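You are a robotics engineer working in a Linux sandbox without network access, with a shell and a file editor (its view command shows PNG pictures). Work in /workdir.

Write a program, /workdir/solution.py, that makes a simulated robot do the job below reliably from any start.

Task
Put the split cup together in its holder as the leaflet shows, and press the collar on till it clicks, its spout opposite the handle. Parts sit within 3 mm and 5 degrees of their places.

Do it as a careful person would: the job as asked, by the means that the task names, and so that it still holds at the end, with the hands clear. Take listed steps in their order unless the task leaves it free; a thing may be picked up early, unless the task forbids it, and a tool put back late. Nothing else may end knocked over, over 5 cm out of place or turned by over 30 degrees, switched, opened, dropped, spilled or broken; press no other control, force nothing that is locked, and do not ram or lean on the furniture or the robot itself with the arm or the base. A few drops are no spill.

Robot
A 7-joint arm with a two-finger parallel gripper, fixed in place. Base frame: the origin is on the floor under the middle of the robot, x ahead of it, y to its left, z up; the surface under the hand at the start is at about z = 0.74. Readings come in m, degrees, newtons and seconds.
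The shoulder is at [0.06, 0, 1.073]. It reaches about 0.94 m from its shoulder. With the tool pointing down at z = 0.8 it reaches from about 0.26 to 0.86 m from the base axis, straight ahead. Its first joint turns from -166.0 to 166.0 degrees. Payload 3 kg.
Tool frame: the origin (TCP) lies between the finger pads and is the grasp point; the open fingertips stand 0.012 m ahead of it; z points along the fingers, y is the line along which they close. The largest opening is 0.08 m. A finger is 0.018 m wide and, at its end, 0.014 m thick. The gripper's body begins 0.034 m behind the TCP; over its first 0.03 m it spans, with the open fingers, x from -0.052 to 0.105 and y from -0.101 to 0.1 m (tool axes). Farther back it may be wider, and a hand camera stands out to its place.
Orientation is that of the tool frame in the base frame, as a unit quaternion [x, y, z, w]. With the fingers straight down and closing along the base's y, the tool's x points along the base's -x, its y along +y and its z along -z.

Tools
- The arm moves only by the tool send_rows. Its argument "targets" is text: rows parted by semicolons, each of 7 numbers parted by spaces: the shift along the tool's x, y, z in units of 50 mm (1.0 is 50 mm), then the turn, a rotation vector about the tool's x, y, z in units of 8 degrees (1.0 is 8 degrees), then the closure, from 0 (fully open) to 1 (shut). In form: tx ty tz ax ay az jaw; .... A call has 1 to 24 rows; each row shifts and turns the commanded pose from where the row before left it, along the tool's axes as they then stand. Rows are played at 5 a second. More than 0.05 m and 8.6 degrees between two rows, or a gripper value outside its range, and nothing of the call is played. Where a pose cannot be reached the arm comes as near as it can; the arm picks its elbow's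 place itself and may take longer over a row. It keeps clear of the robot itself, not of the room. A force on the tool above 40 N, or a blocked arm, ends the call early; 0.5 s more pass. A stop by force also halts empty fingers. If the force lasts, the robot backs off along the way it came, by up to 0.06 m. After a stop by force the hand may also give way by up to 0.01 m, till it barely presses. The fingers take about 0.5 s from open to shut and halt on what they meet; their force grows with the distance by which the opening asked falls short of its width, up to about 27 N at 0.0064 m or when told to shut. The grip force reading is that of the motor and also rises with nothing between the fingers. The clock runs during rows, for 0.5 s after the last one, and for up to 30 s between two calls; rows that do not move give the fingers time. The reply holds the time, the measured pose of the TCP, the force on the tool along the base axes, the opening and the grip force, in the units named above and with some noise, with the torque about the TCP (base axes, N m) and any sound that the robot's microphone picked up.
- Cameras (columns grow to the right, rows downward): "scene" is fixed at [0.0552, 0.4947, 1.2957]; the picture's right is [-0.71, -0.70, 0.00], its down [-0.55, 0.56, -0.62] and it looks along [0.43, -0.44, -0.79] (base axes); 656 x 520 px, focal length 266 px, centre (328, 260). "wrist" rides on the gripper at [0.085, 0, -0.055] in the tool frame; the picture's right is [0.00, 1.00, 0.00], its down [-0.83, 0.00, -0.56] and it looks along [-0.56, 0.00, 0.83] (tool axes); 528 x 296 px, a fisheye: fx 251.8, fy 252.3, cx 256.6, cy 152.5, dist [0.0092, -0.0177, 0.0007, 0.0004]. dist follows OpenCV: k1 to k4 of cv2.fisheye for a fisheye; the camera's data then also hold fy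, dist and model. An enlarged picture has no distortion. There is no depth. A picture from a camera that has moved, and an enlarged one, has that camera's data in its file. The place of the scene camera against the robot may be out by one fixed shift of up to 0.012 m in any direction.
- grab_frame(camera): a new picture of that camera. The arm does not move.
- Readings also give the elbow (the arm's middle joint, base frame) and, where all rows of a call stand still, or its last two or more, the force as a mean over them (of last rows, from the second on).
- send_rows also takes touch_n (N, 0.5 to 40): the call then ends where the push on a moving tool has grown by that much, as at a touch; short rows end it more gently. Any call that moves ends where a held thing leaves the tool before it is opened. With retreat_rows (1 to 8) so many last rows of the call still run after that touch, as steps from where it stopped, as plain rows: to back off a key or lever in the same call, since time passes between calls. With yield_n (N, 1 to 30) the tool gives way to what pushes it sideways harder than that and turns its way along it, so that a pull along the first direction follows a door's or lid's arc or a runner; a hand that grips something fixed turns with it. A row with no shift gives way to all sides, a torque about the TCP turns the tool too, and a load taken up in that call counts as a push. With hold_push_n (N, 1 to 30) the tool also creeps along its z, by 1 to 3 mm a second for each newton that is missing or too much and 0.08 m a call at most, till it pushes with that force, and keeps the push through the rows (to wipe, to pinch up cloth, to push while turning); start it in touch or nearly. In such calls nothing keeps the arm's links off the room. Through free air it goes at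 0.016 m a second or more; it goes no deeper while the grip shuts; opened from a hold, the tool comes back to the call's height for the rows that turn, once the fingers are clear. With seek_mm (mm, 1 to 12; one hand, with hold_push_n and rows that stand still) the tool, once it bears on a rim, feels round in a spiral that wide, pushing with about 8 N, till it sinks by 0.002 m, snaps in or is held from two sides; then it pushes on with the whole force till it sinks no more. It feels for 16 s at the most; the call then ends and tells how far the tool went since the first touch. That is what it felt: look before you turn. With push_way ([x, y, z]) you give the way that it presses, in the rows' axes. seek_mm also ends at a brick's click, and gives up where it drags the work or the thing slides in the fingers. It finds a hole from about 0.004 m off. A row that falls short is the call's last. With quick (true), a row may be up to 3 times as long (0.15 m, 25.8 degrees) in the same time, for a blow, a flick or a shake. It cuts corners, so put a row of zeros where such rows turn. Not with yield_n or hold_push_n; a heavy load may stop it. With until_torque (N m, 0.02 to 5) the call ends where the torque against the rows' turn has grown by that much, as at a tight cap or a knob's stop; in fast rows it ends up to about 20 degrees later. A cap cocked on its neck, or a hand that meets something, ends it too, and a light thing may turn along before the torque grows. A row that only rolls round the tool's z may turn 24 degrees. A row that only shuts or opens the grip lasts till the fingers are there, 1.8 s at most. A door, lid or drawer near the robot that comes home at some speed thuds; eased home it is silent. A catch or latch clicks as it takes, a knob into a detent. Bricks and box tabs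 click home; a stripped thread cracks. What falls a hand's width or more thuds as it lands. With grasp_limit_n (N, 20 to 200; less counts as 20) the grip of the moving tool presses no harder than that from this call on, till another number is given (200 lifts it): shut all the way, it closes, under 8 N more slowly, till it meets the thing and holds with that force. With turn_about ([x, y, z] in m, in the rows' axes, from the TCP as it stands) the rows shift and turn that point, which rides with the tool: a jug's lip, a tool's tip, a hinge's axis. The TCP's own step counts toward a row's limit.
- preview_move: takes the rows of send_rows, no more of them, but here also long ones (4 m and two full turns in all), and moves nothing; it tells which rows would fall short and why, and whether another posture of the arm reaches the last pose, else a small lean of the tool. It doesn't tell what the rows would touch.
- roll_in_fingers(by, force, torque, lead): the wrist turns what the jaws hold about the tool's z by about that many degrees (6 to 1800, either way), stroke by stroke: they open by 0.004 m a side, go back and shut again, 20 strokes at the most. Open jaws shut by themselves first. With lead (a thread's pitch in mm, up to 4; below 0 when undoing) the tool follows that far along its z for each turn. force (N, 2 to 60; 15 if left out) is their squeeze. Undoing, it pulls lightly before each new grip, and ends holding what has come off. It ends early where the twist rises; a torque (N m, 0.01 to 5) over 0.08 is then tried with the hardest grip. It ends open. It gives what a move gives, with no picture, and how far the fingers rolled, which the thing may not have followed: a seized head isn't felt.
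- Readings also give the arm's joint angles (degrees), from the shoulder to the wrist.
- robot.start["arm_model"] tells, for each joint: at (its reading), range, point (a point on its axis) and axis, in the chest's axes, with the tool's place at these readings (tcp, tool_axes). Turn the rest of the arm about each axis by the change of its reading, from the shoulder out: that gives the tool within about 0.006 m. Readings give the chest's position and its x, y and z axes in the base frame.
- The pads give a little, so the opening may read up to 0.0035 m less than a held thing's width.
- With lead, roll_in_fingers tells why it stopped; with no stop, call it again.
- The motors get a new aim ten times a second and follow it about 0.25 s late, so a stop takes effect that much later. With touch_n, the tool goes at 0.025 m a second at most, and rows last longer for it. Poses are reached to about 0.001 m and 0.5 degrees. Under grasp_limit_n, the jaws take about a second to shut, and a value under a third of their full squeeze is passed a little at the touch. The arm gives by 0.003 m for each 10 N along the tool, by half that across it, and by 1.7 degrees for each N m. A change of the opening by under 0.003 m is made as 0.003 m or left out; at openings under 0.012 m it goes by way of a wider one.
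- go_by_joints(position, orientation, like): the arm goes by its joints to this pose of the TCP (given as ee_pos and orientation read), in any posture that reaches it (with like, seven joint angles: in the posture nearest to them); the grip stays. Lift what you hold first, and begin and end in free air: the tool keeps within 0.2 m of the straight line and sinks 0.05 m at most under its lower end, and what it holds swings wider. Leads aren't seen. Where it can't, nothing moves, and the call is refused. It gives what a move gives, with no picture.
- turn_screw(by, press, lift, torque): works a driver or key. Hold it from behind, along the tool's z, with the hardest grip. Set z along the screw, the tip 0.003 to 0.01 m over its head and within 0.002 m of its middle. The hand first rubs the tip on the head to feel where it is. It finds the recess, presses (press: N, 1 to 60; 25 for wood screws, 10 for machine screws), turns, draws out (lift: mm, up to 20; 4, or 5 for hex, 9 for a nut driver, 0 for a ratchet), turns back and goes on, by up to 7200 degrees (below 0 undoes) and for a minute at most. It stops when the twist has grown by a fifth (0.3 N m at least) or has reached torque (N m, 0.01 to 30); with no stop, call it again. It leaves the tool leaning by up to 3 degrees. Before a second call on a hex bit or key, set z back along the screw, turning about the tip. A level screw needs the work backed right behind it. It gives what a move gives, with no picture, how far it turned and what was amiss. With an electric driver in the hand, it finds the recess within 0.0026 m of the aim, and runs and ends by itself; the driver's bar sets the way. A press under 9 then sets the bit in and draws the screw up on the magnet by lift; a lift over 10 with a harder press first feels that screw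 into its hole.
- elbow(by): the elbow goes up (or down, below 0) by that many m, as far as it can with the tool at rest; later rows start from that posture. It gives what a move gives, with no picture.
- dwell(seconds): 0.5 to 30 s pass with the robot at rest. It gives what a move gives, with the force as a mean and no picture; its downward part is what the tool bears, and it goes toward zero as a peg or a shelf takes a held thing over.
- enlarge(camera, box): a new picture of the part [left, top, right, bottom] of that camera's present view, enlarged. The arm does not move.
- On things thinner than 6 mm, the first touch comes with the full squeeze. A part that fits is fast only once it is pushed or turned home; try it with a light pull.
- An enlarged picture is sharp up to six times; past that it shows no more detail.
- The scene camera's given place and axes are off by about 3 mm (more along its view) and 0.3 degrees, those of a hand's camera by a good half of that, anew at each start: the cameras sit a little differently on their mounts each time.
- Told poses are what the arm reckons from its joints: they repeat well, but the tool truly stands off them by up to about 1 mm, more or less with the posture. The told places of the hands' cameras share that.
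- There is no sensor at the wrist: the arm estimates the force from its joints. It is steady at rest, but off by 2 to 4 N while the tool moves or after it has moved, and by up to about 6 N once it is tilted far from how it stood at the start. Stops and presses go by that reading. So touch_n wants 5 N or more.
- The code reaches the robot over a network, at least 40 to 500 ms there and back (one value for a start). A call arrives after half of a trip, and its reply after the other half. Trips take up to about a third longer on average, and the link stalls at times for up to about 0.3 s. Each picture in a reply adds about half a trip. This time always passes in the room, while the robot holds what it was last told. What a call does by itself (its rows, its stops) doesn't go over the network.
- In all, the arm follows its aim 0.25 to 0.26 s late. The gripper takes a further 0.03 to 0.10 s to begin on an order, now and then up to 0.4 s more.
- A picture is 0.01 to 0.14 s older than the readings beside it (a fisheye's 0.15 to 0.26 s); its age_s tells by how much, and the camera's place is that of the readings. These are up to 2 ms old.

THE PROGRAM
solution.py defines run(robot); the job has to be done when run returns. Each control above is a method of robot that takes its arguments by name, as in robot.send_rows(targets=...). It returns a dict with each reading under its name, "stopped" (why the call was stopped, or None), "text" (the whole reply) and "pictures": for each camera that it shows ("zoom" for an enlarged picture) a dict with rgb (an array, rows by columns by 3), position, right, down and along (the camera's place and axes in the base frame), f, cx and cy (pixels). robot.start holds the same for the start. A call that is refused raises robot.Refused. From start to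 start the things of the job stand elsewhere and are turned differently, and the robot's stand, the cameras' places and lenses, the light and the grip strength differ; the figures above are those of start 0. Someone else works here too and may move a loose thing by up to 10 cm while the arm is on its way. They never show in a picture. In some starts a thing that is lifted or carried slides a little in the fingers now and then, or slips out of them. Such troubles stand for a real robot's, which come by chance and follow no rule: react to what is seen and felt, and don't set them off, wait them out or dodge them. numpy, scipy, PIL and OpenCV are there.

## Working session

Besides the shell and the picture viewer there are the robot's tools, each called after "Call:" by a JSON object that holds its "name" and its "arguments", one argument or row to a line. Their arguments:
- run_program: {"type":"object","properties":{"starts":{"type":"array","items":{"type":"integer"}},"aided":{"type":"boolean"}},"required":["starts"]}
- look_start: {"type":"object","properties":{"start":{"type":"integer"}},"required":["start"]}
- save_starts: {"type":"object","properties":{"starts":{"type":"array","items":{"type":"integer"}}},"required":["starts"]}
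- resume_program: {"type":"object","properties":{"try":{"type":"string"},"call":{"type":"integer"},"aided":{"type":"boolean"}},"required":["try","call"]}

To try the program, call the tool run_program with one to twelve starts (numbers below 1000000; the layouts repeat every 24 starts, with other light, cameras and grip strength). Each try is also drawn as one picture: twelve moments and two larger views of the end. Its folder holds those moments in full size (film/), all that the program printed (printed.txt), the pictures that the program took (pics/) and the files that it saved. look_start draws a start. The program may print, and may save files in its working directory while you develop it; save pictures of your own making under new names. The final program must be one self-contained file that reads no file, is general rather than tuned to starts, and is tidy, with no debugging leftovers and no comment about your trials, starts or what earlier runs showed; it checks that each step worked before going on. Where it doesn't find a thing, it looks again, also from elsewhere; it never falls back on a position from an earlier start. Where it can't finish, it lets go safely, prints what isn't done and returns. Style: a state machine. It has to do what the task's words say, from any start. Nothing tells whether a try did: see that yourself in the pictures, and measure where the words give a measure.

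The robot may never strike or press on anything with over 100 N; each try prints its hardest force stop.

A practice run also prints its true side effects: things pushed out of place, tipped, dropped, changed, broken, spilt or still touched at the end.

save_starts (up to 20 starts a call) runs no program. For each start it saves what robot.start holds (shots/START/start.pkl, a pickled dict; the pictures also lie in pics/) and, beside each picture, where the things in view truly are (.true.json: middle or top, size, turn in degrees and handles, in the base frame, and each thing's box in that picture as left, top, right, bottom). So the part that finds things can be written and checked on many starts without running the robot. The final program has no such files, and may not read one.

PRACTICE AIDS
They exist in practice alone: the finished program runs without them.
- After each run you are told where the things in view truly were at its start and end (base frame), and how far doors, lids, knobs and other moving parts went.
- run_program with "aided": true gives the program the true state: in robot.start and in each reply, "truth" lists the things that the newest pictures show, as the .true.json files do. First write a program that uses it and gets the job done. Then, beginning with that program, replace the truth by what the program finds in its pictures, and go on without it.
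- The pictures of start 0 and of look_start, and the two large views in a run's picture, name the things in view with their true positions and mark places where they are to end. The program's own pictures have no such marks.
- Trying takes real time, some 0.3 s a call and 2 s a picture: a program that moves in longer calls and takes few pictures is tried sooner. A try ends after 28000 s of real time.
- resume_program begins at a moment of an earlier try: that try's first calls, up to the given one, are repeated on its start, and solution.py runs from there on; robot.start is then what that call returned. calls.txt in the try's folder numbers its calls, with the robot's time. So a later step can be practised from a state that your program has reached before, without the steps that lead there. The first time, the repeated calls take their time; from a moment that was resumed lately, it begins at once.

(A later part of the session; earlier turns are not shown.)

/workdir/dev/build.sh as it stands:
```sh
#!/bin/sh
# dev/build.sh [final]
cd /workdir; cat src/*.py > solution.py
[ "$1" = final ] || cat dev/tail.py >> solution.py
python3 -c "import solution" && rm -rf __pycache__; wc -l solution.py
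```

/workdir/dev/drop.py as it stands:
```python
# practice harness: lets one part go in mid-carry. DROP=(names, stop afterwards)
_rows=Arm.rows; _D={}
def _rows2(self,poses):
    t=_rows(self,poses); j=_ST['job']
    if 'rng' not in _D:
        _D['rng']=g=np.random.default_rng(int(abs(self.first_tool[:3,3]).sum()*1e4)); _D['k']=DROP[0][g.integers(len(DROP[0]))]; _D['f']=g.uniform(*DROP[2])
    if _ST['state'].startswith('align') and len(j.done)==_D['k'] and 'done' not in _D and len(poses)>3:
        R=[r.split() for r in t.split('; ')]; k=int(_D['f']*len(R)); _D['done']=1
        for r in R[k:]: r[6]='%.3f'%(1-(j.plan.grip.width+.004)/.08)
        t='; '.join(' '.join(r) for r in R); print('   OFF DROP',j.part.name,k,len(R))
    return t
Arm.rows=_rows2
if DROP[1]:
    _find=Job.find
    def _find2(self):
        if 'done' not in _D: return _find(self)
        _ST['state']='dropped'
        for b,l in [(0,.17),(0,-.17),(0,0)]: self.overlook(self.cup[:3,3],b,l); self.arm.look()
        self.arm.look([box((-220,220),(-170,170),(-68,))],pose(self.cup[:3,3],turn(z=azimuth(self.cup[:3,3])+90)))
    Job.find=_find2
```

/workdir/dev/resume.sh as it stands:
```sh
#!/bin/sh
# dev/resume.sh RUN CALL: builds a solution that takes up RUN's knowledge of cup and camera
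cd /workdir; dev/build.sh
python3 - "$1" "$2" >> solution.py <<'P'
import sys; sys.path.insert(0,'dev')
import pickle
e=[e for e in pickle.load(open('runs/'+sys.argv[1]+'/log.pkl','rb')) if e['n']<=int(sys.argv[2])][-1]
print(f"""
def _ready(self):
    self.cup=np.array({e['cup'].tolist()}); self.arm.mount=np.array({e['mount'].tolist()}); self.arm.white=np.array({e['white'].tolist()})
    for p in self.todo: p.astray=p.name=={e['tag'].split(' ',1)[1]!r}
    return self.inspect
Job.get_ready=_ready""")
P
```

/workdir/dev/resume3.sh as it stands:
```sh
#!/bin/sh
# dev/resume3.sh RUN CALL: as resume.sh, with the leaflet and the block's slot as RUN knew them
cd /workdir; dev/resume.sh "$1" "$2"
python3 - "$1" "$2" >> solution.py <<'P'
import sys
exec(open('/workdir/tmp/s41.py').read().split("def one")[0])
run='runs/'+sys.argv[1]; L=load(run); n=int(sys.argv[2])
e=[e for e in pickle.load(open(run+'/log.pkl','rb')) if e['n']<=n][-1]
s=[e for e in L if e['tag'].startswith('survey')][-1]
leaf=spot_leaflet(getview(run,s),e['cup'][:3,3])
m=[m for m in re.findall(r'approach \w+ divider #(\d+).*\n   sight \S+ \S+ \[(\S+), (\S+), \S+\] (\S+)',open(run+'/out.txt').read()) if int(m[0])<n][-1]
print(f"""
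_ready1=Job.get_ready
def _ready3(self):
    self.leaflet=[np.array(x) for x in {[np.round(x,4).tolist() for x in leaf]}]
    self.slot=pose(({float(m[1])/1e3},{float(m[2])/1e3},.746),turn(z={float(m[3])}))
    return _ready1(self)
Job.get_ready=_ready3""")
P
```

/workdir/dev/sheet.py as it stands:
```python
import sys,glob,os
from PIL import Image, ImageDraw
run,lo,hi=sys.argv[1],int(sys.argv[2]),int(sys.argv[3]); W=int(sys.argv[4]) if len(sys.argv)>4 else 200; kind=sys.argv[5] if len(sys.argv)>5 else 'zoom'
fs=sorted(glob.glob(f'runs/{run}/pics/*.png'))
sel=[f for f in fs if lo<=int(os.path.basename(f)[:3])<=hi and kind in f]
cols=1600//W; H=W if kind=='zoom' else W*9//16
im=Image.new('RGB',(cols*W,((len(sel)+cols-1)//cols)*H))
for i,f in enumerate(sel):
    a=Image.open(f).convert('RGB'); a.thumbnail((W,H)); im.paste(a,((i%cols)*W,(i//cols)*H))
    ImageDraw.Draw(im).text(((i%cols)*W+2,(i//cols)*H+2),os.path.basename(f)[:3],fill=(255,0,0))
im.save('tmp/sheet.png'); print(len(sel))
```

View /workdir/tmp/sheet.png

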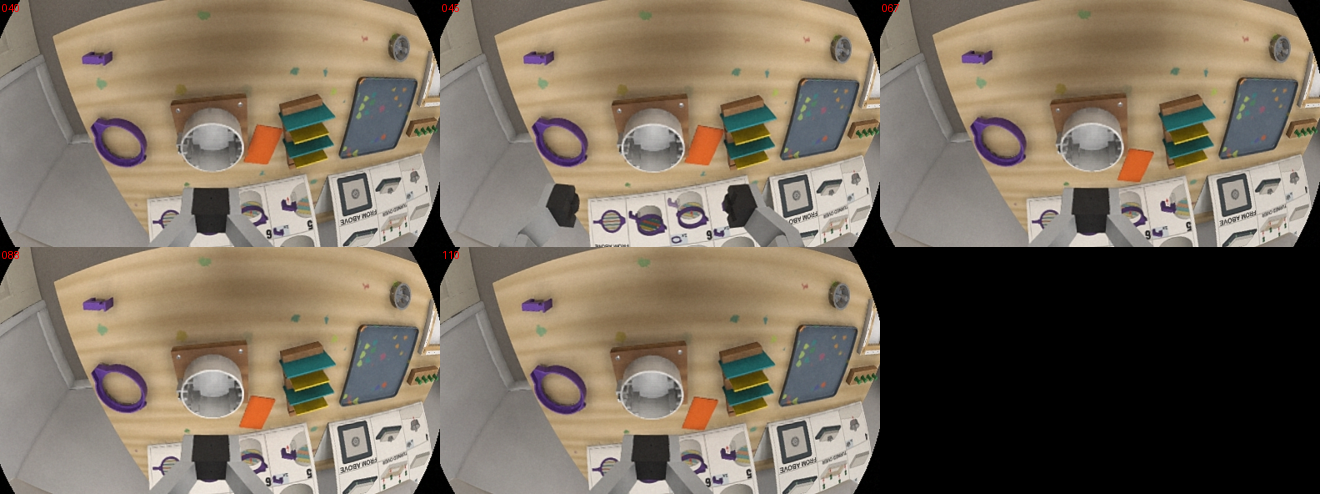

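```bash
cd /workdir && dev/resume3.sh 100_start461 32
```

```text
1915 solution.py
```

Call:
{"name": "resume_program", "arguments": {
  "try": "100_start461",
  "call": 32
}}

```text
start 461: the program ran to its end; ended at 468 s after 230 calls; force stops 0; side effects: none; picture: runs/115_start461/film.png
truly, at the start (base frame, m): short divider middle [0.003, 0.524, 0.775], turned 0.0 degrees; medium divider middle [0.003, 0.428, 0.775], turned 0.0 degrees; long divider middle [0.004, 0.556, 0.775], turned 0.0 degrees; medium divider middle [0.003, 0.492, 0.775], turned 0.0 degrees; short divider middle [0.003, 0.46, 0.775], turned 0.0 degrees; slide-in handle middle [0.198, 0.479, 0.756], turned 177.0 degrees; spout collar middle [0.36, 0.595, 0.752], turned 44.0 degrees; split cup body middle [0.159, 0.587, 0.777], turned 0.0 degrees; slotted block middle [0.003, 0.492, 0.751], turned 0.0 degrees; split cup leaflet middle [0.158, 0.872, 0.873], turned -9.0 degrees
truly, at the end (base frame, m): short divider middle [0.155, 0.553, 0.779], turned 0.0 degrees; medium divider middle [0.155, 0.605, 0.779], turned 0.0 degrees; long divider middle [0.155, 0.588, 0.779], turned 0.0 degrees; medium divider middle [0.155, 0.571, 0.779], turned 0.0 degrees; short divider middle [0.155, 0.622, 0.779], turned 0.0 degrees; slide-in handle middle [0.232, 0.588, 0.782], turned 0.0 degrees; spout collar middle [0.151, 0.588, 0.812], turned -1.0 degrees; split cup body middle [0.159, 0.588, 0.777], turned 0.0 degrees; slotted block middle [0.003, 0.493, 0.751], turned -1.0 degrees; split cup leaflet middle [0.158, 0.872, 0.873], turned -9.0 degrees
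Done: the dividers and the handle are in their seats, and the collar has clicked. END t468 calls 230
```

```bash
cd /workdir && python3 dev/sum.py 115; dev/resume3.sh 098_start438 107
```

```text
461 OK t468  lon:.f?ZD?ZVSCUlAI. | lon/salvage#28 touch [-0.1, -0.3, -3.8] [-0.4, -0.7, 2.0] | sho/lift#125 slid -9.5 | col/align#207 slid -4.5
1915 solution.py
```

Call:
{"name": "resume_program", "arguments": {
  "try": "098_start438",
  "call": 107
}}

```text
start 438: the program ran to its end; ended at 478 s after 183 calls; force stops 0; side effects: none; picture: runs/116_start438/film.png
truly, at the start (base frame, m): short divider middle [0.499, 0.544, 0.775], turned -38.0 degrees; medium divider middle [0.44, 0.469, 0.775], turned -38.0 degrees; long divider middle [0.519, 0.569, 0.775], turned -38.0 degrees; medium divider middle [0.479, 0.519, 0.775], turned -38.0 degrees; short divider middle [0.459, 0.494, 0.775], turned -38.0 degrees; slide-in handle middle [0.738, 0.199, 0.756], turned -117.0 degrees; spout collar middle [0.801, 0.318, 0.752], turned -158.0 degrees; pouring strainer middle [0.27, 0.617, 0.757], turned -45.0 degrees
truly, at the end (base frame, m): short divider middle [0.643, 0.423, 0.779], turned 135.0 degrees; medium divider middle [0.679, 0.459, 0.779], turned 135.0 degrees; long divider middle [0.667, 0.447, 0.779], turned 135.0 degrees; medium divider middle [0.655, 0.435, 0.779], turned 135.0 degrees; short divider middle [0.691, 0.471, 0.779], turned 135.0 degrees; slide-in handle middle [0.721, 0.393, 0.782], turned -45.0 degrees; spout collar middle [0.664, 0.45, 0.812], turned -44.0 degrees; split cup body middle [0.669, 0.444, 0.777], turned -45.0 degrees; slotted block middle [0.479, 0.518, 0.751], turned -38.0 degrees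; split cup leaflet middle [0.867, 0.635, 0.873], turned -45.0 degrees
Done: the dividers and the handle are in their seats, and the collar has clicked. END t477 calls 183
```

```bash
cd /workdir && python3 dev/sum.py 116; dev/resume3.sh 110_start484 113
```

```text
438 OK t477  lon:. sho:f?ZD?ZVSCUlAI.f?faglAI. han:fagbfaglAI. | sho/salvage#28 touch [0.1, 0.3, -3.5] [-0.9, -0.4, 2.2] | han/lift#122 sup 0.35
1915 solution.py
```

Call:
{"name": "resume_program", "arguments": {
  "try": "110_start484",
  "call": 113
}}

```text
start 484: the program ran to its end; ended at 649 s after 254 calls; force stops 0; side effects: none; picture: runs/117_start484/film.png
truly, at the start (base frame, m): short divider middle [0.025, 0.758, 0.775], turned 1.0 degrees; medium divider middle [0.026, 0.662, 0.775], turned 1.0 degrees; long divider middle [0.024, 0.79, 0.775], turned 1.0 degrees; medium divider middle [0.025, 0.726, 0.775], turned 1.0 degrees; short divider middle [0.025, 0.694, 0.775], turned 1.0 degrees; slide-in handle middle [0.106, 0.517, 0.756], turned -70.0 degrees; spout collar middle [0.227, 0.536, 0.752], turned -2.0 degrees
truly, at the end (base frame, m): short divider middle [0.206, 0.721, 0.779], turned 180.0 degrees; medium divider middle [0.205, 0.704, 0.779], turned 0.0 degrees; long divider middle [0.206, 0.687, 0.779], turned 180.0 degrees; medium divider middle [0.205, 0.671, 0.779], turned 179.0 degrees; short divider middle [0.205, 0.653, 0.779], turned 180.0 degrees; slide-in handle middle [0.282, 0.687, 0.782], turned 0.0 degrees; spout collar middle [0.201, 0.687, 0.812], turned -1.0 degrees; split cup body middle [0.209, 0.687, 0.777], turned 0.0 degrees; slotted block middle [0.025, 0.726, 0.751], turned 1.0 degrees; split cup leaflet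 middle [0.19, 0.96, 0.873], turned 8.0 degrees
Done: the dividers and the handle are in their seats, and the collar has clicked. END t649 calls 254
```

```bash
cd /workdir && python3 dev/sum.py 117
```

```text
484 OK t649  lon:. med:f?ZD?ZVSCUlAI.f?faglAI. han:faglBf?aglAI. | med/salvage#28 touch [0.8, -0.5, -3.9] [-0.1, -0.2, 0.1] | han/lift#173 slid -17.7
```

```bash
cd /workdir && rm -rf src_v11b && cp -r src src_v12 && dev/build.sh && echo 'DROP=([0,1,2,3,4],False,(0.25,0.7))' >> solution.py && cat dev/drop.py >> solution.py
```

```text
1915 solution.py
```

Call:
{"name": "run_program", "arguments": {
  "starts": [24,25,27,28,35,37,38,41,42,43,45,46]
}}

```text
start 24: the program ran to its end; ended at 425 s after 259 calls; force stops 0; side effects: none; picture: runs/118_start24/film.png
truly, at the start (base frame, m): short divider middle [0.355, 0.499, 0.775], turned -53.0 degrees; medium divider middle [0.279, 0.44, 0.775], turned -53.0 degrees; long divider middle [0.381, 0.518, 0.775], turned -53.0 degrees; medium divider middle [0.33, 0.479, 0.775], turned -53.0 degrees; short divider middle [0.304, 0.46, 0.775], turned -53.0 degrees; slide-in handle middle [0.503, 0.245, 0.756], turned -30.0 degrees; spout collar middle [0.593, 0.287, 0.752], turned -47.0 degrees; split cup body middle [0.457, 0.373, 0.777], turned -45.0 degrees
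truly, at the end (base frame, m): short divider middle [0.479, 0.4, 0.779], turned -46.0 degrees; medium divider middle [0.466, 0.389, 0.779], turned -46.0 degrees; long divider middle [0.455, 0.376, 0.779], turned -46.0 degrees; medium divider middle [0.442, 0.365, 0.779], turned 134.0 degrees; short divider middle [0.43, 0.353, 0.779], turned -46.0 degrees; slide-in handle middle [0.508, 0.322, 0.782], turned -46.0 degrees; spout collar middle [0.452, 0.38, 0.812], turned -46.0 degrees; split cup body middle [0.457, 0.374, 0.777], turned -46.0 degrees; split cup leaflet middle [0.648, 0.547, 0.873], turned -39.0 degrees; slotted block middle [0.211, 0.384, 0.751], turned -50.0 degrees
Done: the dividers and the handle are in their seats, and the collar has clicked. END t425 calls 259

start 25: the program ran to its end; ended at 544 s after 306 calls; force stops 0; side effects: none; picture: runs/118_start25/film.png
truly, at the start (base frame, m): short divider middle [0.018, 0.774, 0.775], turned -9.0 degrees; medium divider middle [0.003, 0.679, 0.775], turned -9.0 degrees; long divider middle [0.023, 0.805, 0.775], turned -9.0 degrees; medium divider middle [0.013, 0.742, 0.775], turned -9.0 degrees; short divider middle [0.008, 0.711, 0.775], turned -9.0 degrees; slide-in handle middle [0.328, 0.603, 0.756], turned 172.0 degrees; spout collar middle [0.383, 0.771, 0.752], turned -176.0 degrees
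truly, at the end (base frame, m): short divider middle [0.206, 0.753, 0.779], turned 1.0 degrees; medium divider middle [0.206, 0.771, 0.779], turned 1.0 degrees; long divider middle [0.205, 0.787, 0.779], turned 1.0 degrees; medium divider middle [0.205, 0.804, 0.779], turned 1.0 degrees; short divider middle [0.204, 0.821, 0.779], turned -179.0 degrees; slide-in handle middle [0.282, 0.789, 0.782], turned 1.0 degrees; spout collar middle [0.201, 0.788, 0.812], turned 0.0 degrees; split cup body middle [0.209, 0.788, 0.777], turned 1.0 degrees; split cup leaflet middle [0.215, 1.03, 0.873], turned 15.0 degrees; slotted block middle [0.013, 0.743, 0.751], turned -9.0 degrees
Done: the dividers and the handle are in their seats, and the collar has clicked. END t544 calls 306

start 27: the program ran to its end; ended at 426 s after 254 calls; force stops 0; side effects: none; picture: runs/118_start27/film.png
truly, at the start (base frame, m): short divider middle [0.44, 0.585, 0.775], turned -22.0 degrees; medium divider middle [0.403, 0.497, 0.775], turned -22.0 degrees; long divider middle [0.452, 0.615, 0.775], turned -22.0 degrees; medium divider middle [0.428, 0.556, 0.775], turned -22.0 degrees; short divider middle [0.416, 0.526, 0.775], turned -22.0 degrees; slide-in handle middle [0.516, 0.192, 0.756], turned -122.0 degrees; spout collar middle [0.707, 0.307, 0.752], turned -117.0 degrees; slotted block middle [0.428, 0.556, 0.751], turned -22.0 degrees; split cup body middle [0.563, 0.408, 0.777], turned -45.0 degrees; pouring strainer middle [0.164, 0.581, 0.757], turned -45.0 degrees; drip tray middle [0.288, 0.705, 0.747], turned -45.0 degrees
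truly, at the end (base frame, m): short divider middle [0.584, 0.435, 0.779], turned 135.0 degrees; medium divider middle [0.573, 0.423, 0.779], turned 136.0 degrees; long divider middle [0.561, 0.411, 0.779], turned 136.0 degrees; medium divider middle [0.549, 0.399, 0.779], turned 136.0 degrees; short divider middle [0.537, 0.387, 0.779], turned 136.0 degrees; slide-in handle middle [0.616, 0.358, 0.782], turned -44.0 degrees; spout collar middle [0.558, 0.414, 0.812], turned -44.0 degrees; split cup body middle [0.563, 0.409, 0.777], turned -44.0 degrees; split cup leaflet middle [0.713, 0.598, 0.873], turned -41.0 degrees; slotted block middle [0.428, 0.556, 0.751], turned -23.0 degrees
Done: the dividers and the handle are in their seats, and the collar has clicked. END t426 calls 254

start 28: the program ran to its end; ended at 512 s after 304 calls; force stops 0; side effects: none; picture: runs/118_start28/film.png
truly, at the start (base frame, m): short divider middle [0.024, 0.758, 0.775], turned 1.0 degrees; medium divider middle [0.026, 0.662, 0.775], turned 1.0 degrees; long divider middle [0.024, 0.79, 0.775], turned 1.0 degrees; medium divider middle [0.025, 0.726, 0.775], turned 1.0 degrees; short divider middle [0.025, 0.694, 0.775], turned 1.0 degrees; slide-in handle middle [0.106, 0.517, 0.756], turned -70.0 degrees; spout collar middle [0.226, 0.536, 0.752], turned -2.0 degrees; split cup body middle [0.209, 0.687, 0.777], turned 0.0 degrees; slotted block middle [0.025, 0.726, 0.751], turned 1.0 degrees
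truly, at the end (base frame, m): short divider middle [0.204, 0.721, 0.779], turned -179.0 degrees; medium divider middle [0.205, 0.704, 0.779], turned -179.0 degrees; long divider middle [0.205, 0.687, 0.779], turned -179.0 degrees; medium divider middle [0.205, 0.67, 0.779], turned -179.0 degrees; short divider middle [0.205, 0.653, 0.779], turned -179.0 degrees; slide-in handle middle [0.281, 0.689, 0.782], turned 1.0 degrees; spout collar middle [0.2, 0.687, 0.812], turned 1.0 degrees; split cup body middle [0.209, 0.687, 0.777], turned 1.0 degrees; slotted block middle [0.025, 0.725, 0.751], turned 1.0 degrees; split cup leaflet middle [0.19, 0.957, 0.873], turned 8.0 degrees
Done: the dividers and the handle are in their seats, and the collar has clicked. END t512 calls 304

start 35: the program ran to its end; ended at 409 s after 252 calls; force stops 0; side effects: none; picture: runs/118_start35/film.png
truly, at the start (base frame, m): short divider middle [0.345, 0.526, 0.775], turned -10.0 degrees; medium divider middle [0.329, 0.431, 0.775], turned -10.0 degrees; long divider middle [0.351, 0.557, 0.775], turned -10.0 degrees; medium divider middle [0.34, 0.494, 0.775], turned -10.0 degrees; short divider middle [0.335, 0.463, 0.775], turned -10.0 degrees; slide-in handle middle [0.571, 0.271, 0.756], turned -83.0 degrees; spout collar middle [0.688, 0.353, 0.752], turned 135.0 degrees; pouring strainer middle [0.129, 0.617, 0.757], turned -45.0 degrees; slotted block middle [0.34, 0.494, 0.751], turned -10.0 degrees; drip tray middle [0.253, 0.74, 0.747], turned -45.0 degrees; small white canvas middle [0.023, 0.822, 0.748], turned -45.0 degrees
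truly, at the end (base frame, m): short divider middle [0.501, 0.423, 0.779], turned 135.0 degrees; medium divider middle [0.537, 0.458, 0.779], turned 135.0 degrees; long divider middle [0.525, 0.447, 0.779], turned 135.0 degrees; medium divider middle [0.513, 0.435, 0.779], turned 135.0 degrees; short divider middle [0.549, 0.471, 0.779], turned -45.0 degrees; slide-in handle middle [0.579, 0.393, 0.782], turned -45.0 degrees; spout collar middle [0.522, 0.45, 0.812], turned -44.0 degrees; split cup body middle [0.528, 0.444, 0.777], turned -45.0 degrees; slotted block middle [0.34, 0.496, 0.751], turned -10.0 degrees; split cup leaflet middle [0.75, 0.63, 0.873], turned -55.0 degrees
Done: the dividers and the handle are in their seats, and the collar has clicked. END t409 calls 252

start 37: the program ran to its end; ended at 511 s after 270 calls; force stops 0; side effects: none; picture: runs/118_start37/film.png
truly, at the start (base frame, m): short divider middle [0.045, 0.707, 0.775], turned -35.0 degrees; medium divider middle [-0.01, 0.629, 0.775], turned -35.0 degrees; long divider middle [0.064, 0.734, 0.775], turned -35.0 degrees; medium divider middle [0.027, 0.681, 0.775], turned -35.0 degrees; short divider middle [0.009, 0.655, 0.775], turned -35.0 degrees; slide-in handle middle [0.373, 0.599, 0.756], turned 9.0 degrees; spout collar middle [0.38, 0.712, 0.752], turned -2.0 degrees
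truly, at the end (base frame, m): short divider middle [0.205, 0.772, 0.779], turned -1.0 degrees; medium divider middle [0.205, 0.754, 0.779], turned -1.0 degrees; long divider middle [0.206, 0.737, 0.779], turned -1.0 degrees; medium divider middle [0.206, 0.72, 0.779], turned -1.0 degrees; short divider middle [0.205, 0.704, 0.779], turned 0.0 degrees; slide-in handle middle [0.282, 0.737, 0.782], turned -1.0 degrees; spout collar middle [0.201, 0.738, 0.812], turned -1.0 degrees; split cup body middle [0.209, 0.737, 0.777], turned -1.0 degrees; slotted block middle [0.027, 0.682, 0.751], turned -35.0 degrees; split cup leaflet middle [0.163, 0.996, 0.873], turned 5.0 degrees
Done: the dividers and the handle are in their seats, and the collar has clicked. END t511 calls 270

start 38: the program ran to its end; ended at 443 s after 259 calls; force stops 0; side effects: none; picture: runs/118_start38/film.png
truly, at the start (base frame, m): short divider middle [0.413, 0.507, 0.775], turned -35.0 degrees; medium divider middle [0.359, 0.428, 0.775], turned -35.0 degrees; long divider middle [0.432, 0.533, 0.775], turned -35.0 degrees; medium divider middle [0.395, 0.481, 0.775], turned -35.0 degrees; short divider middle [0.377, 0.454, 0.775], turned -35.0 degrees; slide-in handle middle [0.341, 0.303, 0.756], turned -21.0 degrees; spout collar middle [0.614, 0.205, 0.752], turned 178.0 degrees; split cup body middle [0.528, 0.373, 0.777], turned -45.0 degrees; slotted block middle [0.395, 0.481, 0.751], turned -35.0 degrees; pouring strainer middle [0.129, 0.546, 0.757], turned -45.0 degrees
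truly, at the end (base frame, m): short divider middle [0.502, 0.352, 0.779], turned 136.0 degrees; medium divider middle [0.538, 0.388, 0.779], turned 136.0 degrees; long divider middle [0.525, 0.376, 0.779], turned 136.0 degrees; medium divider middle [0.513, 0.364, 0.779], turned 136.0 degrees; short divider middle [0.549, 0.401, 0.779], turned 136.0 degrees; slide-in handle middle [0.581, 0.323, 0.782], turned -44.0 degrees; spout collar middle [0.522, 0.379, 0.812], turned -44.0 degrees; split cup body middle [0.528, 0.374, 0.777], turned -44.0 degrees; slotted block middle [0.392, 0.482, 0.751], turned -36.0 degrees; split cup leaflet middle [0.703, 0.573, 0.873], turned -50.0 degrees
Done: the dividers and the handle are in their seats, and the collar has clicked. END t443 calls 259

start 41: the program ran to its end; ended at 628 s after 332 calls; force stops 0; side effects: none; picture: runs/118_start41/film.png
truly, at the start (base frame, m): short divider middle [0.375, 0.523, 0.775], turned -46.0 degrees; medium divider middle [0.306, 0.456, 0.775], turned -46.0 degrees; long divider middle [0.398, 0.545, 0.775], turned -46.0 degrees; medium divider middle [0.352, 0.501, 0.775], turned -46.0 degrees; short divider middle [0.329, 0.478, 0.775], turned -46.0 degrees; slide-in handle middle [0.539, 0.519, 0.756], turned 96.0 degrees; spout collar middle [0.606, 0.3, 0.752], turned -104.0 degrees; split cup body middle [0.492, 0.409, 0.777], turned -45.0 degrees; slotted block middle [0.352, 0.501, 0.751], turned -46.0 degrees
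truly, at the end (base frame, m): short divider middle [0.514, 0.435, 0.779], turned -45.0 degrees; medium divider middle [0.502, 0.423, 0.779], turned -45.0 degrees; long divider middle [0.49, 0.411, 0.779], turned -45.0 degrees; medium divider middle [0.478, 0.399, 0.779], turned -45.0 degrees; short divider middle [0.467, 0.387, 0.779], turned -45.0 degrees; slide-in handle middle [0.545, 0.358, 0.782], turned -45.0 degrees; spout collar middle [0.487, 0.414, 0.812], turned -44.0 degrees; split cup body middle [0.493, 0.409, 0.777], turned -45.0 degrees; slotted block middle [0.349, 0.499, 0.751], turned -45.0 degrees; split cup leaflet middle [0.699, 0.62, 0.873], turned -37.0 degrees
Done: the dividers and the handle are in their seats, and the collar has clicked. END t628 calls 332

start 42: the program ran to its end; ended at 600 s after 297 calls; force stops 0; side effects: none; picture: runs/118_start42/film.png
truly, at the start (base frame, m): short divider middle [0.429, 0.51, 0.775], turned -15.0 degrees; medium divider middle [0.404, 0.417, 0.775], turned -15.0 degrees; long divider middle [0.437, 0.541, 0.775], turned -15.0 degrees; medium divider middle [0.42, 0.479, 0.775], turned -15.0 degrees; short divider middle [0.412, 0.448, 0.775], turned -15.0 degrees; slide-in handle middle [0.501, 0.218, 0.756], turned 145.0 degrees; spout collar middle [0.728, 0.251, 0.752], turned -94.0 degrees
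truly, at the end (base frame, m): short divider middle [0.618, 0.401, 0.779], turned 136.0 degrees; medium divider middle [0.607, 0.388, 0.779], turned 135.0 degrees; long divider middle [0.596, 0.376, 0.779], turned 136.0 degrees; medium divider middle [0.584, 0.364, 0.779], turned 136.0 degrees; short divider middle [0.572, 0.352, 0.779], turned 136.0 degrees; slide-in handle middle [0.651, 0.323, 0.782], turned -44.0 degrees; spout collar middle [0.593, 0.379, 0.812], turned -44.0 degrees; split cup body middle [0.599, 0.374, 0.777], turned -44.0 degrees; split cup leaflet middle [0.807, 0.531, 0.873], turned -39.0 degrees; slotted block middle [0.416, 0.479, 0.751], turned -18.0 degrees
Done: the dividers and the handle are in their seats, and the collar has clicked. END t600 calls 297

start 43: the program ran to its end; ended at 529 s after 287 calls; force stops 0; side effects: none; picture: runs/118_start43/film.png
truly, at the start (base frame, m): short divider middle [0.435, 0.555, 0.775], turned -34.0 degrees; medium divider middle [0.382, 0.475, 0.775], turned -34.0 degrees; long divider middle [0.452, 0.582, 0.775], turned -34.0 degrees; medium divider middle [0.417, 0.528, 0.775], turned -34.0 degrees; short divider middle [0.399, 0.502, 0.775], turned -34.0 degrees; slide-in handle middle [0.528, 0.128, 0.756], turned -60.0 degrees; spout collar middle [0.672, 0.242, 0.752], turned 77.0 degrees; split cup body middle [0.528, 0.373, 0.777], turned -45.0 degrees
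truly, at the end (base frame, m): short divider middle [0.548, 0.401, 0.779], turned 135.0 degrees; medium divider middle [0.537, 0.388, 0.779], turned 135.0 degrees; long divider middle [0.525, 0.377, 0.779], turned -45.0 degrees; medium divider middle [0.513, 0.365, 0.779], turned 135.0 degrees; short divider middle [0.5, 0.353, 0.779], turned 135.0 degrees; slide-in handle middle [0.579, 0.322, 0.782], turned -45.0 degrees; spout collar middle [0.522, 0.379, 0.812], turned -45.0 degrees; split cup body middle [0.528, 0.374, 0.777], turned -45.0 degrees; slotted block middle [0.417, 0.528, 0.751], turned -33.0 degrees; split cup leaflet middle [0.71, 0.588, 0.873], turned -38.0 degrees
Done: the dividers and the handle are in their seats, and the collar has clicked. END t529 calls 287

start 45: the program ran to its end; ended at 486 s after 281 calls; force stops 0; side effects: none; picture: runs/118_start45/film.png
truly, at the start (base frame, m): short divider middle [0.403, 0.58, 0.775], turned -43.0 degrees; medium divider middle [0.337, 0.51, 0.775], turned -43.0 degrees; long divider middle [0.425, 0.603, 0.775], turned -43.0 degrees; medium divider middle [0.381, 0.556, 0.775], turned -43.0 degrees; short divider middle [0.359, 0.533, 0.775], turned -43.0 degrees; slide-in handle middle [0.375, 0.361, 0.756], turned -123.0 degrees; spout collar middle [0.66, 0.295, 0.752], turned -150.0 degrees; split cup body middle [0.492, 0.409, 0.777], turned -45.0 degrees
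truly, at the end (base frame, m): short divider middle [0.465, 0.388, 0.779], turned 135.0 degrees; medium divider middle [0.502, 0.423, 0.779], turned -45.0 degrees; long divider middle [0.49, 0.412, 0.779], turned -45.0 degrees; medium divider middle [0.477, 0.4, 0.779], turned -45.0 degrees; short divider middle [0.514, 0.435, 0.779], turned -45.0 degrees; slide-in handle middle [0.544, 0.358, 0.782], turned -45.0 degrees; spout collar middle [0.487, 0.415, 0.812], turned -45.0 degrees; split cup body middle [0.492, 0.409, 0.777], turned -45.0 degrees; slotted block middle [0.381, 0.556, 0.751], turned -43.0 degrees; split cup leaflet middle [0.675, 0.604, 0.873], turned -53.0 degrees
Done: the dividers and the handle are in their seats, and the collar has clicked. END t486 calls 281

start 46: the program ran to its end; ended at 421 s after 236 calls; force stops 0; side effects: none; picture: runs/118_start46/film.png
truly, at the start (base frame, m): short divider middle [0.382, 0.447, 0.775], turned -21.0 degrees; medium divider middle [0.349, 0.357, 0.775], turned -21.0 degrees; long divider middle [0.394, 0.477, 0.775], turned -21.0 degrees; medium divider middle [0.371, 0.417, 0.775], turned -21.0 degrees; short divider middle [0.36, 0.387, 0.775], turned -21.0 degrees; slide-in handle middle [0.468, 0.209, 0.756], turned -5.0 degrees; spout collar middle [0.633, 0.244, 0.752], turned 60.0 degrees; pouring strainer middle [0.129, 0.546, 0.757], turned -45.0 degrees; slotted block middle [0.371, 0.417, 0.751], turned -21.0 degrees; drip tray middle [0.253, 0.67, 0.747], turned -45.0 degrees
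truly, at the end (base frame, m): short divider middle [0.501, 0.352, 0.779], turned 135.0 degrees; medium divider middle [0.538, 0.387, 0.779], turned 135.0 degrees; long divider middle [0.525, 0.376, 0.779], turned 135.0 degrees; medium divider middle [0.513, 0.364, 0.779], turned 135.0 degrees; short divider middle [0.549, 0.401, 0.779], turned 135.0 degrees; slide-in handle middle [0.58, 0.322, 0.782], turned -45.0 degrees; spout collar middle [0.522, 0.379, 0.812], turned -46.0 degrees; split cup body middle [0.528, 0.373, 0.777], turned -45.0 degrees; slotted block middle [0.368, 0.418, 0.751], turned -19.0 degrees; split cup leaflet middle [0.744, 0.549, 0.873], turned -31.0 degrees
Done: the dividers and the handle are in their seats, and the collar has clicked. END t421 calls 236
```

```bash
cd /workdir && python3 dev/sum.py 118; python3 tmp/s32.py 118
```

```text
24 OK t425  med:faglAI.faglAR.f?ZD?ZVSCUlAI. | med/align#74 OFF DROP medium divider 1 7 | med/align#74 sup 0.10
25 OK t544  sho:faglAR.f?ZDfaglAI.f?ZD?ZVSCUlAI. han:faglAI.H. col:fa?ZVS?aglAI.KP. | lon/pinch#21 sup 0.51 | sho/align#94 OFF DROP short divider 3 9 | sho/align#94 sup 0.01 | sho/salvage#157 touch [-0.3, -1.3, -4.7] [0.4, -1.8, 0.5]
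27 OK t426  med:faglAI.faglAR.f?ZD?ZVSCUlAI. | med/lift#69 slid -13.0 | med/align#72 OFF DROP medium divider 15 24 | med/align#72 HEARD thud [-1.8, 0.8, 1.8] | med/align#72 slid -13.0 | med/align#72 sup 0.14 | med/salvage#104 touch [-0.2, -0.2, -4.7] [-3.1, 0.2, 2.7]
28 OK t512  med:faglAI.faglBf?faglAR.f?ZD?ZVSCUlAI. | med/lift#77 slid -22.9 | med/align#121 OFF DROP medium divider 14 24 | med/align#121 HEARD thud [-0.7, -1.2, -1.1] | med/align#121 STOP stopped in row 14: the held thing left the tool; the commanded po | med/salvage#150 touch [0.3, -0.5, -4.6] [-1.5, -0.4, 0.3]
35 OK t409  sho:faglAR.f?ZVSCUlAI.faglAI. | sho/align#95 OFF DROP short divider 5 22 | sho/align#95 sup 0.00 | sho/salvage#110 touch [0.4, -0.7, -4.7] [-0.3, -0.6, 2.3]
37 OK t511  sho:faglAR.f?ZVS?ZVSCUlAI.faglAI. han:faaglAI. | sho/align#95 OFF DROP short divider 3 7 | sho/align#95 sup 0.00 | sho/salvage#139 touch [0.4, -0.1, -5.2] [-0.9, 0.8, 1.5]
38 OK t443  sho:faglAI.faglAR.f?ZD?ZVSCUlAI. | sho/lift#96 slid -8.6 | sho/align#124 OFF DROP short divider 13 24 | sho/align#124 sup 0.02 | sho/salvage#153 touch [1.0, -0.3, -4.0] [0.0, 0.6, 2.0]
41 OK t628  sho:faglAR.H.f?ZDfaglAI.H.f?ZD?ZVSCUlAI. han:faglBf?aglAI. col:faglBf?aglAI.KP. | sho/align#101 OFF DROP short divider 4 7 | sho/align#101 sup 0.00 | sho/salvage#176 touch [-0.6, -1.2, -4.3] [0.5, -0.4, -1.2] | col/lift#282 slid -4.3
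42 OK t600  med:faglAR.f?ZD?ZDfaglAI.f?ZD?ZD?ZVSCUlAI. | med/align#51 OFF DROP medium divider 14 23 | med/align#51 sup 0.02 | med/salvage#144 touch [-0.6, -0.2, -4.2] [-3.1, -0.3, 1.4]
43 OK t529  lon:sG.faaglAI. med:faglAR.f?ZDfaglAI.H.f?ZD?ZVSCUlAI. col:faaglAI.KP. | med/align#51 OFF DROP medium divider 13 24 | med/align#51 HEARD thud [-0.9, 0.3, 1.0] | med/align#51 sup 0.08 | med/salvage#122 touch [0.0, 0.6, -4.3] [-1.2, 0.2, 0.5]
45 OK t486  lon:sG.faaglAI. sho:faglAI.faglAR.f?ZD?ZVSR.f?ZVSCUlAI. col:faaglAI.KP. | sho/lift#121 slid -13.2 | sho/align#124 OFF DROP short divider 3 8 | sho/align#124 HEARD thud [-0.4, -1.9, -0.1] | sho/align#124 slid -13.2 | sho/align#124 sup 0.01 | sho/salvage#155 touch [-0.3, 0.1, -4.4] [0.2, -1.6, 1.1] | sho/set_down#161 HEARD thud [-1.3, -2.2, -0.7] | sho/set_down#161 STOP stopped in row 3: the held thing left the tool; the commanded pos
46 OK t421  sho:faglAR.f?ZVSCUlAI.faglAI. | sho/align#98 OFF DROP short divider 7 24 | sho/align#98 sup 0.01
12 12
```

```bash
cd /workdir && sed -n 1,100p runs/118_start24/out.txt | grep -v "mouth\|hold\|cup \[" | cut -c1-130; python3 dev/sheet.py 118_start24 0 220 440 wrist
```

```text
get_ready long divider #0 t0
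survey long divider #0 t0
gauge long divider #6 t5
inspect long divider #13 t18
find long divider #15 t20
   sight t1 n91 [379.0, 515.0, 783.0] 127.0 0.72
approach long divider #17 t24
   sight t2 n92 [383.0, 518.0, 776.0] 128.0 0.74
   grip [0.0, 0.0, 40.0] 180.0 lean 0.0
grasp long divider #19 t27
pinch long divider #21 t33
lift long divider #23 t34
align long divider #26 t38
insert long divider #29 t40
inspect long divider #35 t50
find medium divider #38 t52
   sight t0 n90 [280.0, 438.0, 783.0] 127.0 0.91
approach medium divider #40 t56
   sight t0 n90 [281.0, 440.0, 775.0] 127.0 0.87
   grip [0.0, 0.0, 40.0] 180.0 lean 0.0
grasp medium divider #42 t60 Q [12.2, 19.4, 48.5, 138.1, -28.1, 32.1, -43.8]
pinch medium divider #44 t66
lift medium divider #46 t68
align medium divider #49 t71 Q [8.7, 15.4, 52.8, 138.2, -22.2, 34.4, -48.4]
insert medium divider #52 t73
inspect medium divider #60 t85
find medium divider #63 t88 Q [-9.2, 19.0, 49.3, 131.3, -23.4, 38.6, -77.8]
   sight t0 n90 [330.0, 478.0, 783.0] 127.0 0.82
approach medium divider #65 t92 Q [-6.9, -32.4, 49.1, 147.9, 28.8, 57.8, -22.7]
   sight t0 n90 [332.0, 479.0, 775.0] 127.0 0.87
   grip [0.0, 0.0, 40.0] 180.0 lean 0.0
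grasp medium divider #67 t96 Q [7.3, 32.4, 52.6, 125.2, -40.0, 41.0, -39.7]
pinch medium divider #69 t102
lift medium divider #71 t103
align medium divider #74 t106 Q [4.8, 30.0, 56.0, 125.1, -37.1, 43.6, -41.8]
   OFF DROP medium divider 1 7
recover medium divider #76 t108 Q [-15.7, 26.6, 58.3, 130.2, -35.8, 40.6, -66.5]
inspect medium divider #77 t110 Q [-16.3, 25.9, 59.1, 130.2, -34.9, 41.1, -67.0]
find medium divider #79 t111 Q [-19.9, 25.1, 60.3, 130.4, -33.4, 41.9, -71.1]
search medium divider #79 t111 Q [-19.9, 25.1, 60.3, 130.4, -33.4, 41.9, -71.1]
   sight t88 n24 [357.0, 439.0, 759.0] -57.0 0.85
size_up medium divider #87 t126 Q [-69.4, -20.0, 123.1, 130.1, 25.5, 41.5, -120.1]
   plan [0.0, 10.0, 29.0] w 0.058 tilt 24.0 goal [471.0, 375.0, 810.0]
drag medium divider #88 t126 Q [-69.4, -20.0, 123.1, 130.1, 25.5, 41.5, -120.1]
   touch [-0.4, 0.3, -33.7] [0.1, 0.3, 1.1]
   OFF [1.7, 0.4, 2.5, 0.1, 0.1, -0.2] [-17.6, -26.1, 93.4, 156.4, 52.6, 33.6, -11.3]
search medium divider #93 t159 Q [-17.6, -26.1, 93.4, 156.4, 52.6, 33.6, -11.3]
   sight t91 n159 [248.0, 338.0, 756.0] 128.0 0.92
size_up medium divider #102 t173 Q [14.1, -13.2, 46.8, 157.3, 17.3, 33.1, -115.4]
   plan [0.0, 10.0, 29.0] w 0.058 tilt 21.0 goal [471.0, 375.0, 810.0]
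salvage medium divider #103 t173 Q [14.1, -13.2, 46.8, 157.3, 17.3, 33.1, -115.4]
set_down medium divider #110 t200 Q [-0.6, 23.3, 55.3, 158.6, 38.0, 2.4, 65.8]
   touch [-0.6, -0.3, -5.1] [0.4, 0.3, 0.1]
scoop medium divider #119 t218 Q [-7.3, 35.0, 48.5, 118.8, -38.0, 43.5, -24.6]
stand_up medium divider #126 t231 Q [-6.7, 55.3, 51.5, 92.1, -16.4, 80.4, -41.3]
   touch [-0.1, -0.6, -0.1] [0.1, 0.5, -0.8]
pinch medium divider #131 t240
lift medium divider #133 t241
align medium divider #136 t244
insert medium divider #139 t247
inspect medium divider #145 t257
find short divider #148 t259
   sight t0 n90 [240.0, 403.0, 783.0] 127.0 0.85
approach short divider #150 t263
   sight t0 n90 [241.0, 403.0, 775.0] 127.0 0.86
   grip [0.0, 0.0, 40.0] 180.0 lean 0.0
grasp short divider #152 t267
pinch short divider #154 t273
lift short divider #156 t274
align short divider #159 t278
insert short divider #162 t280
11
```

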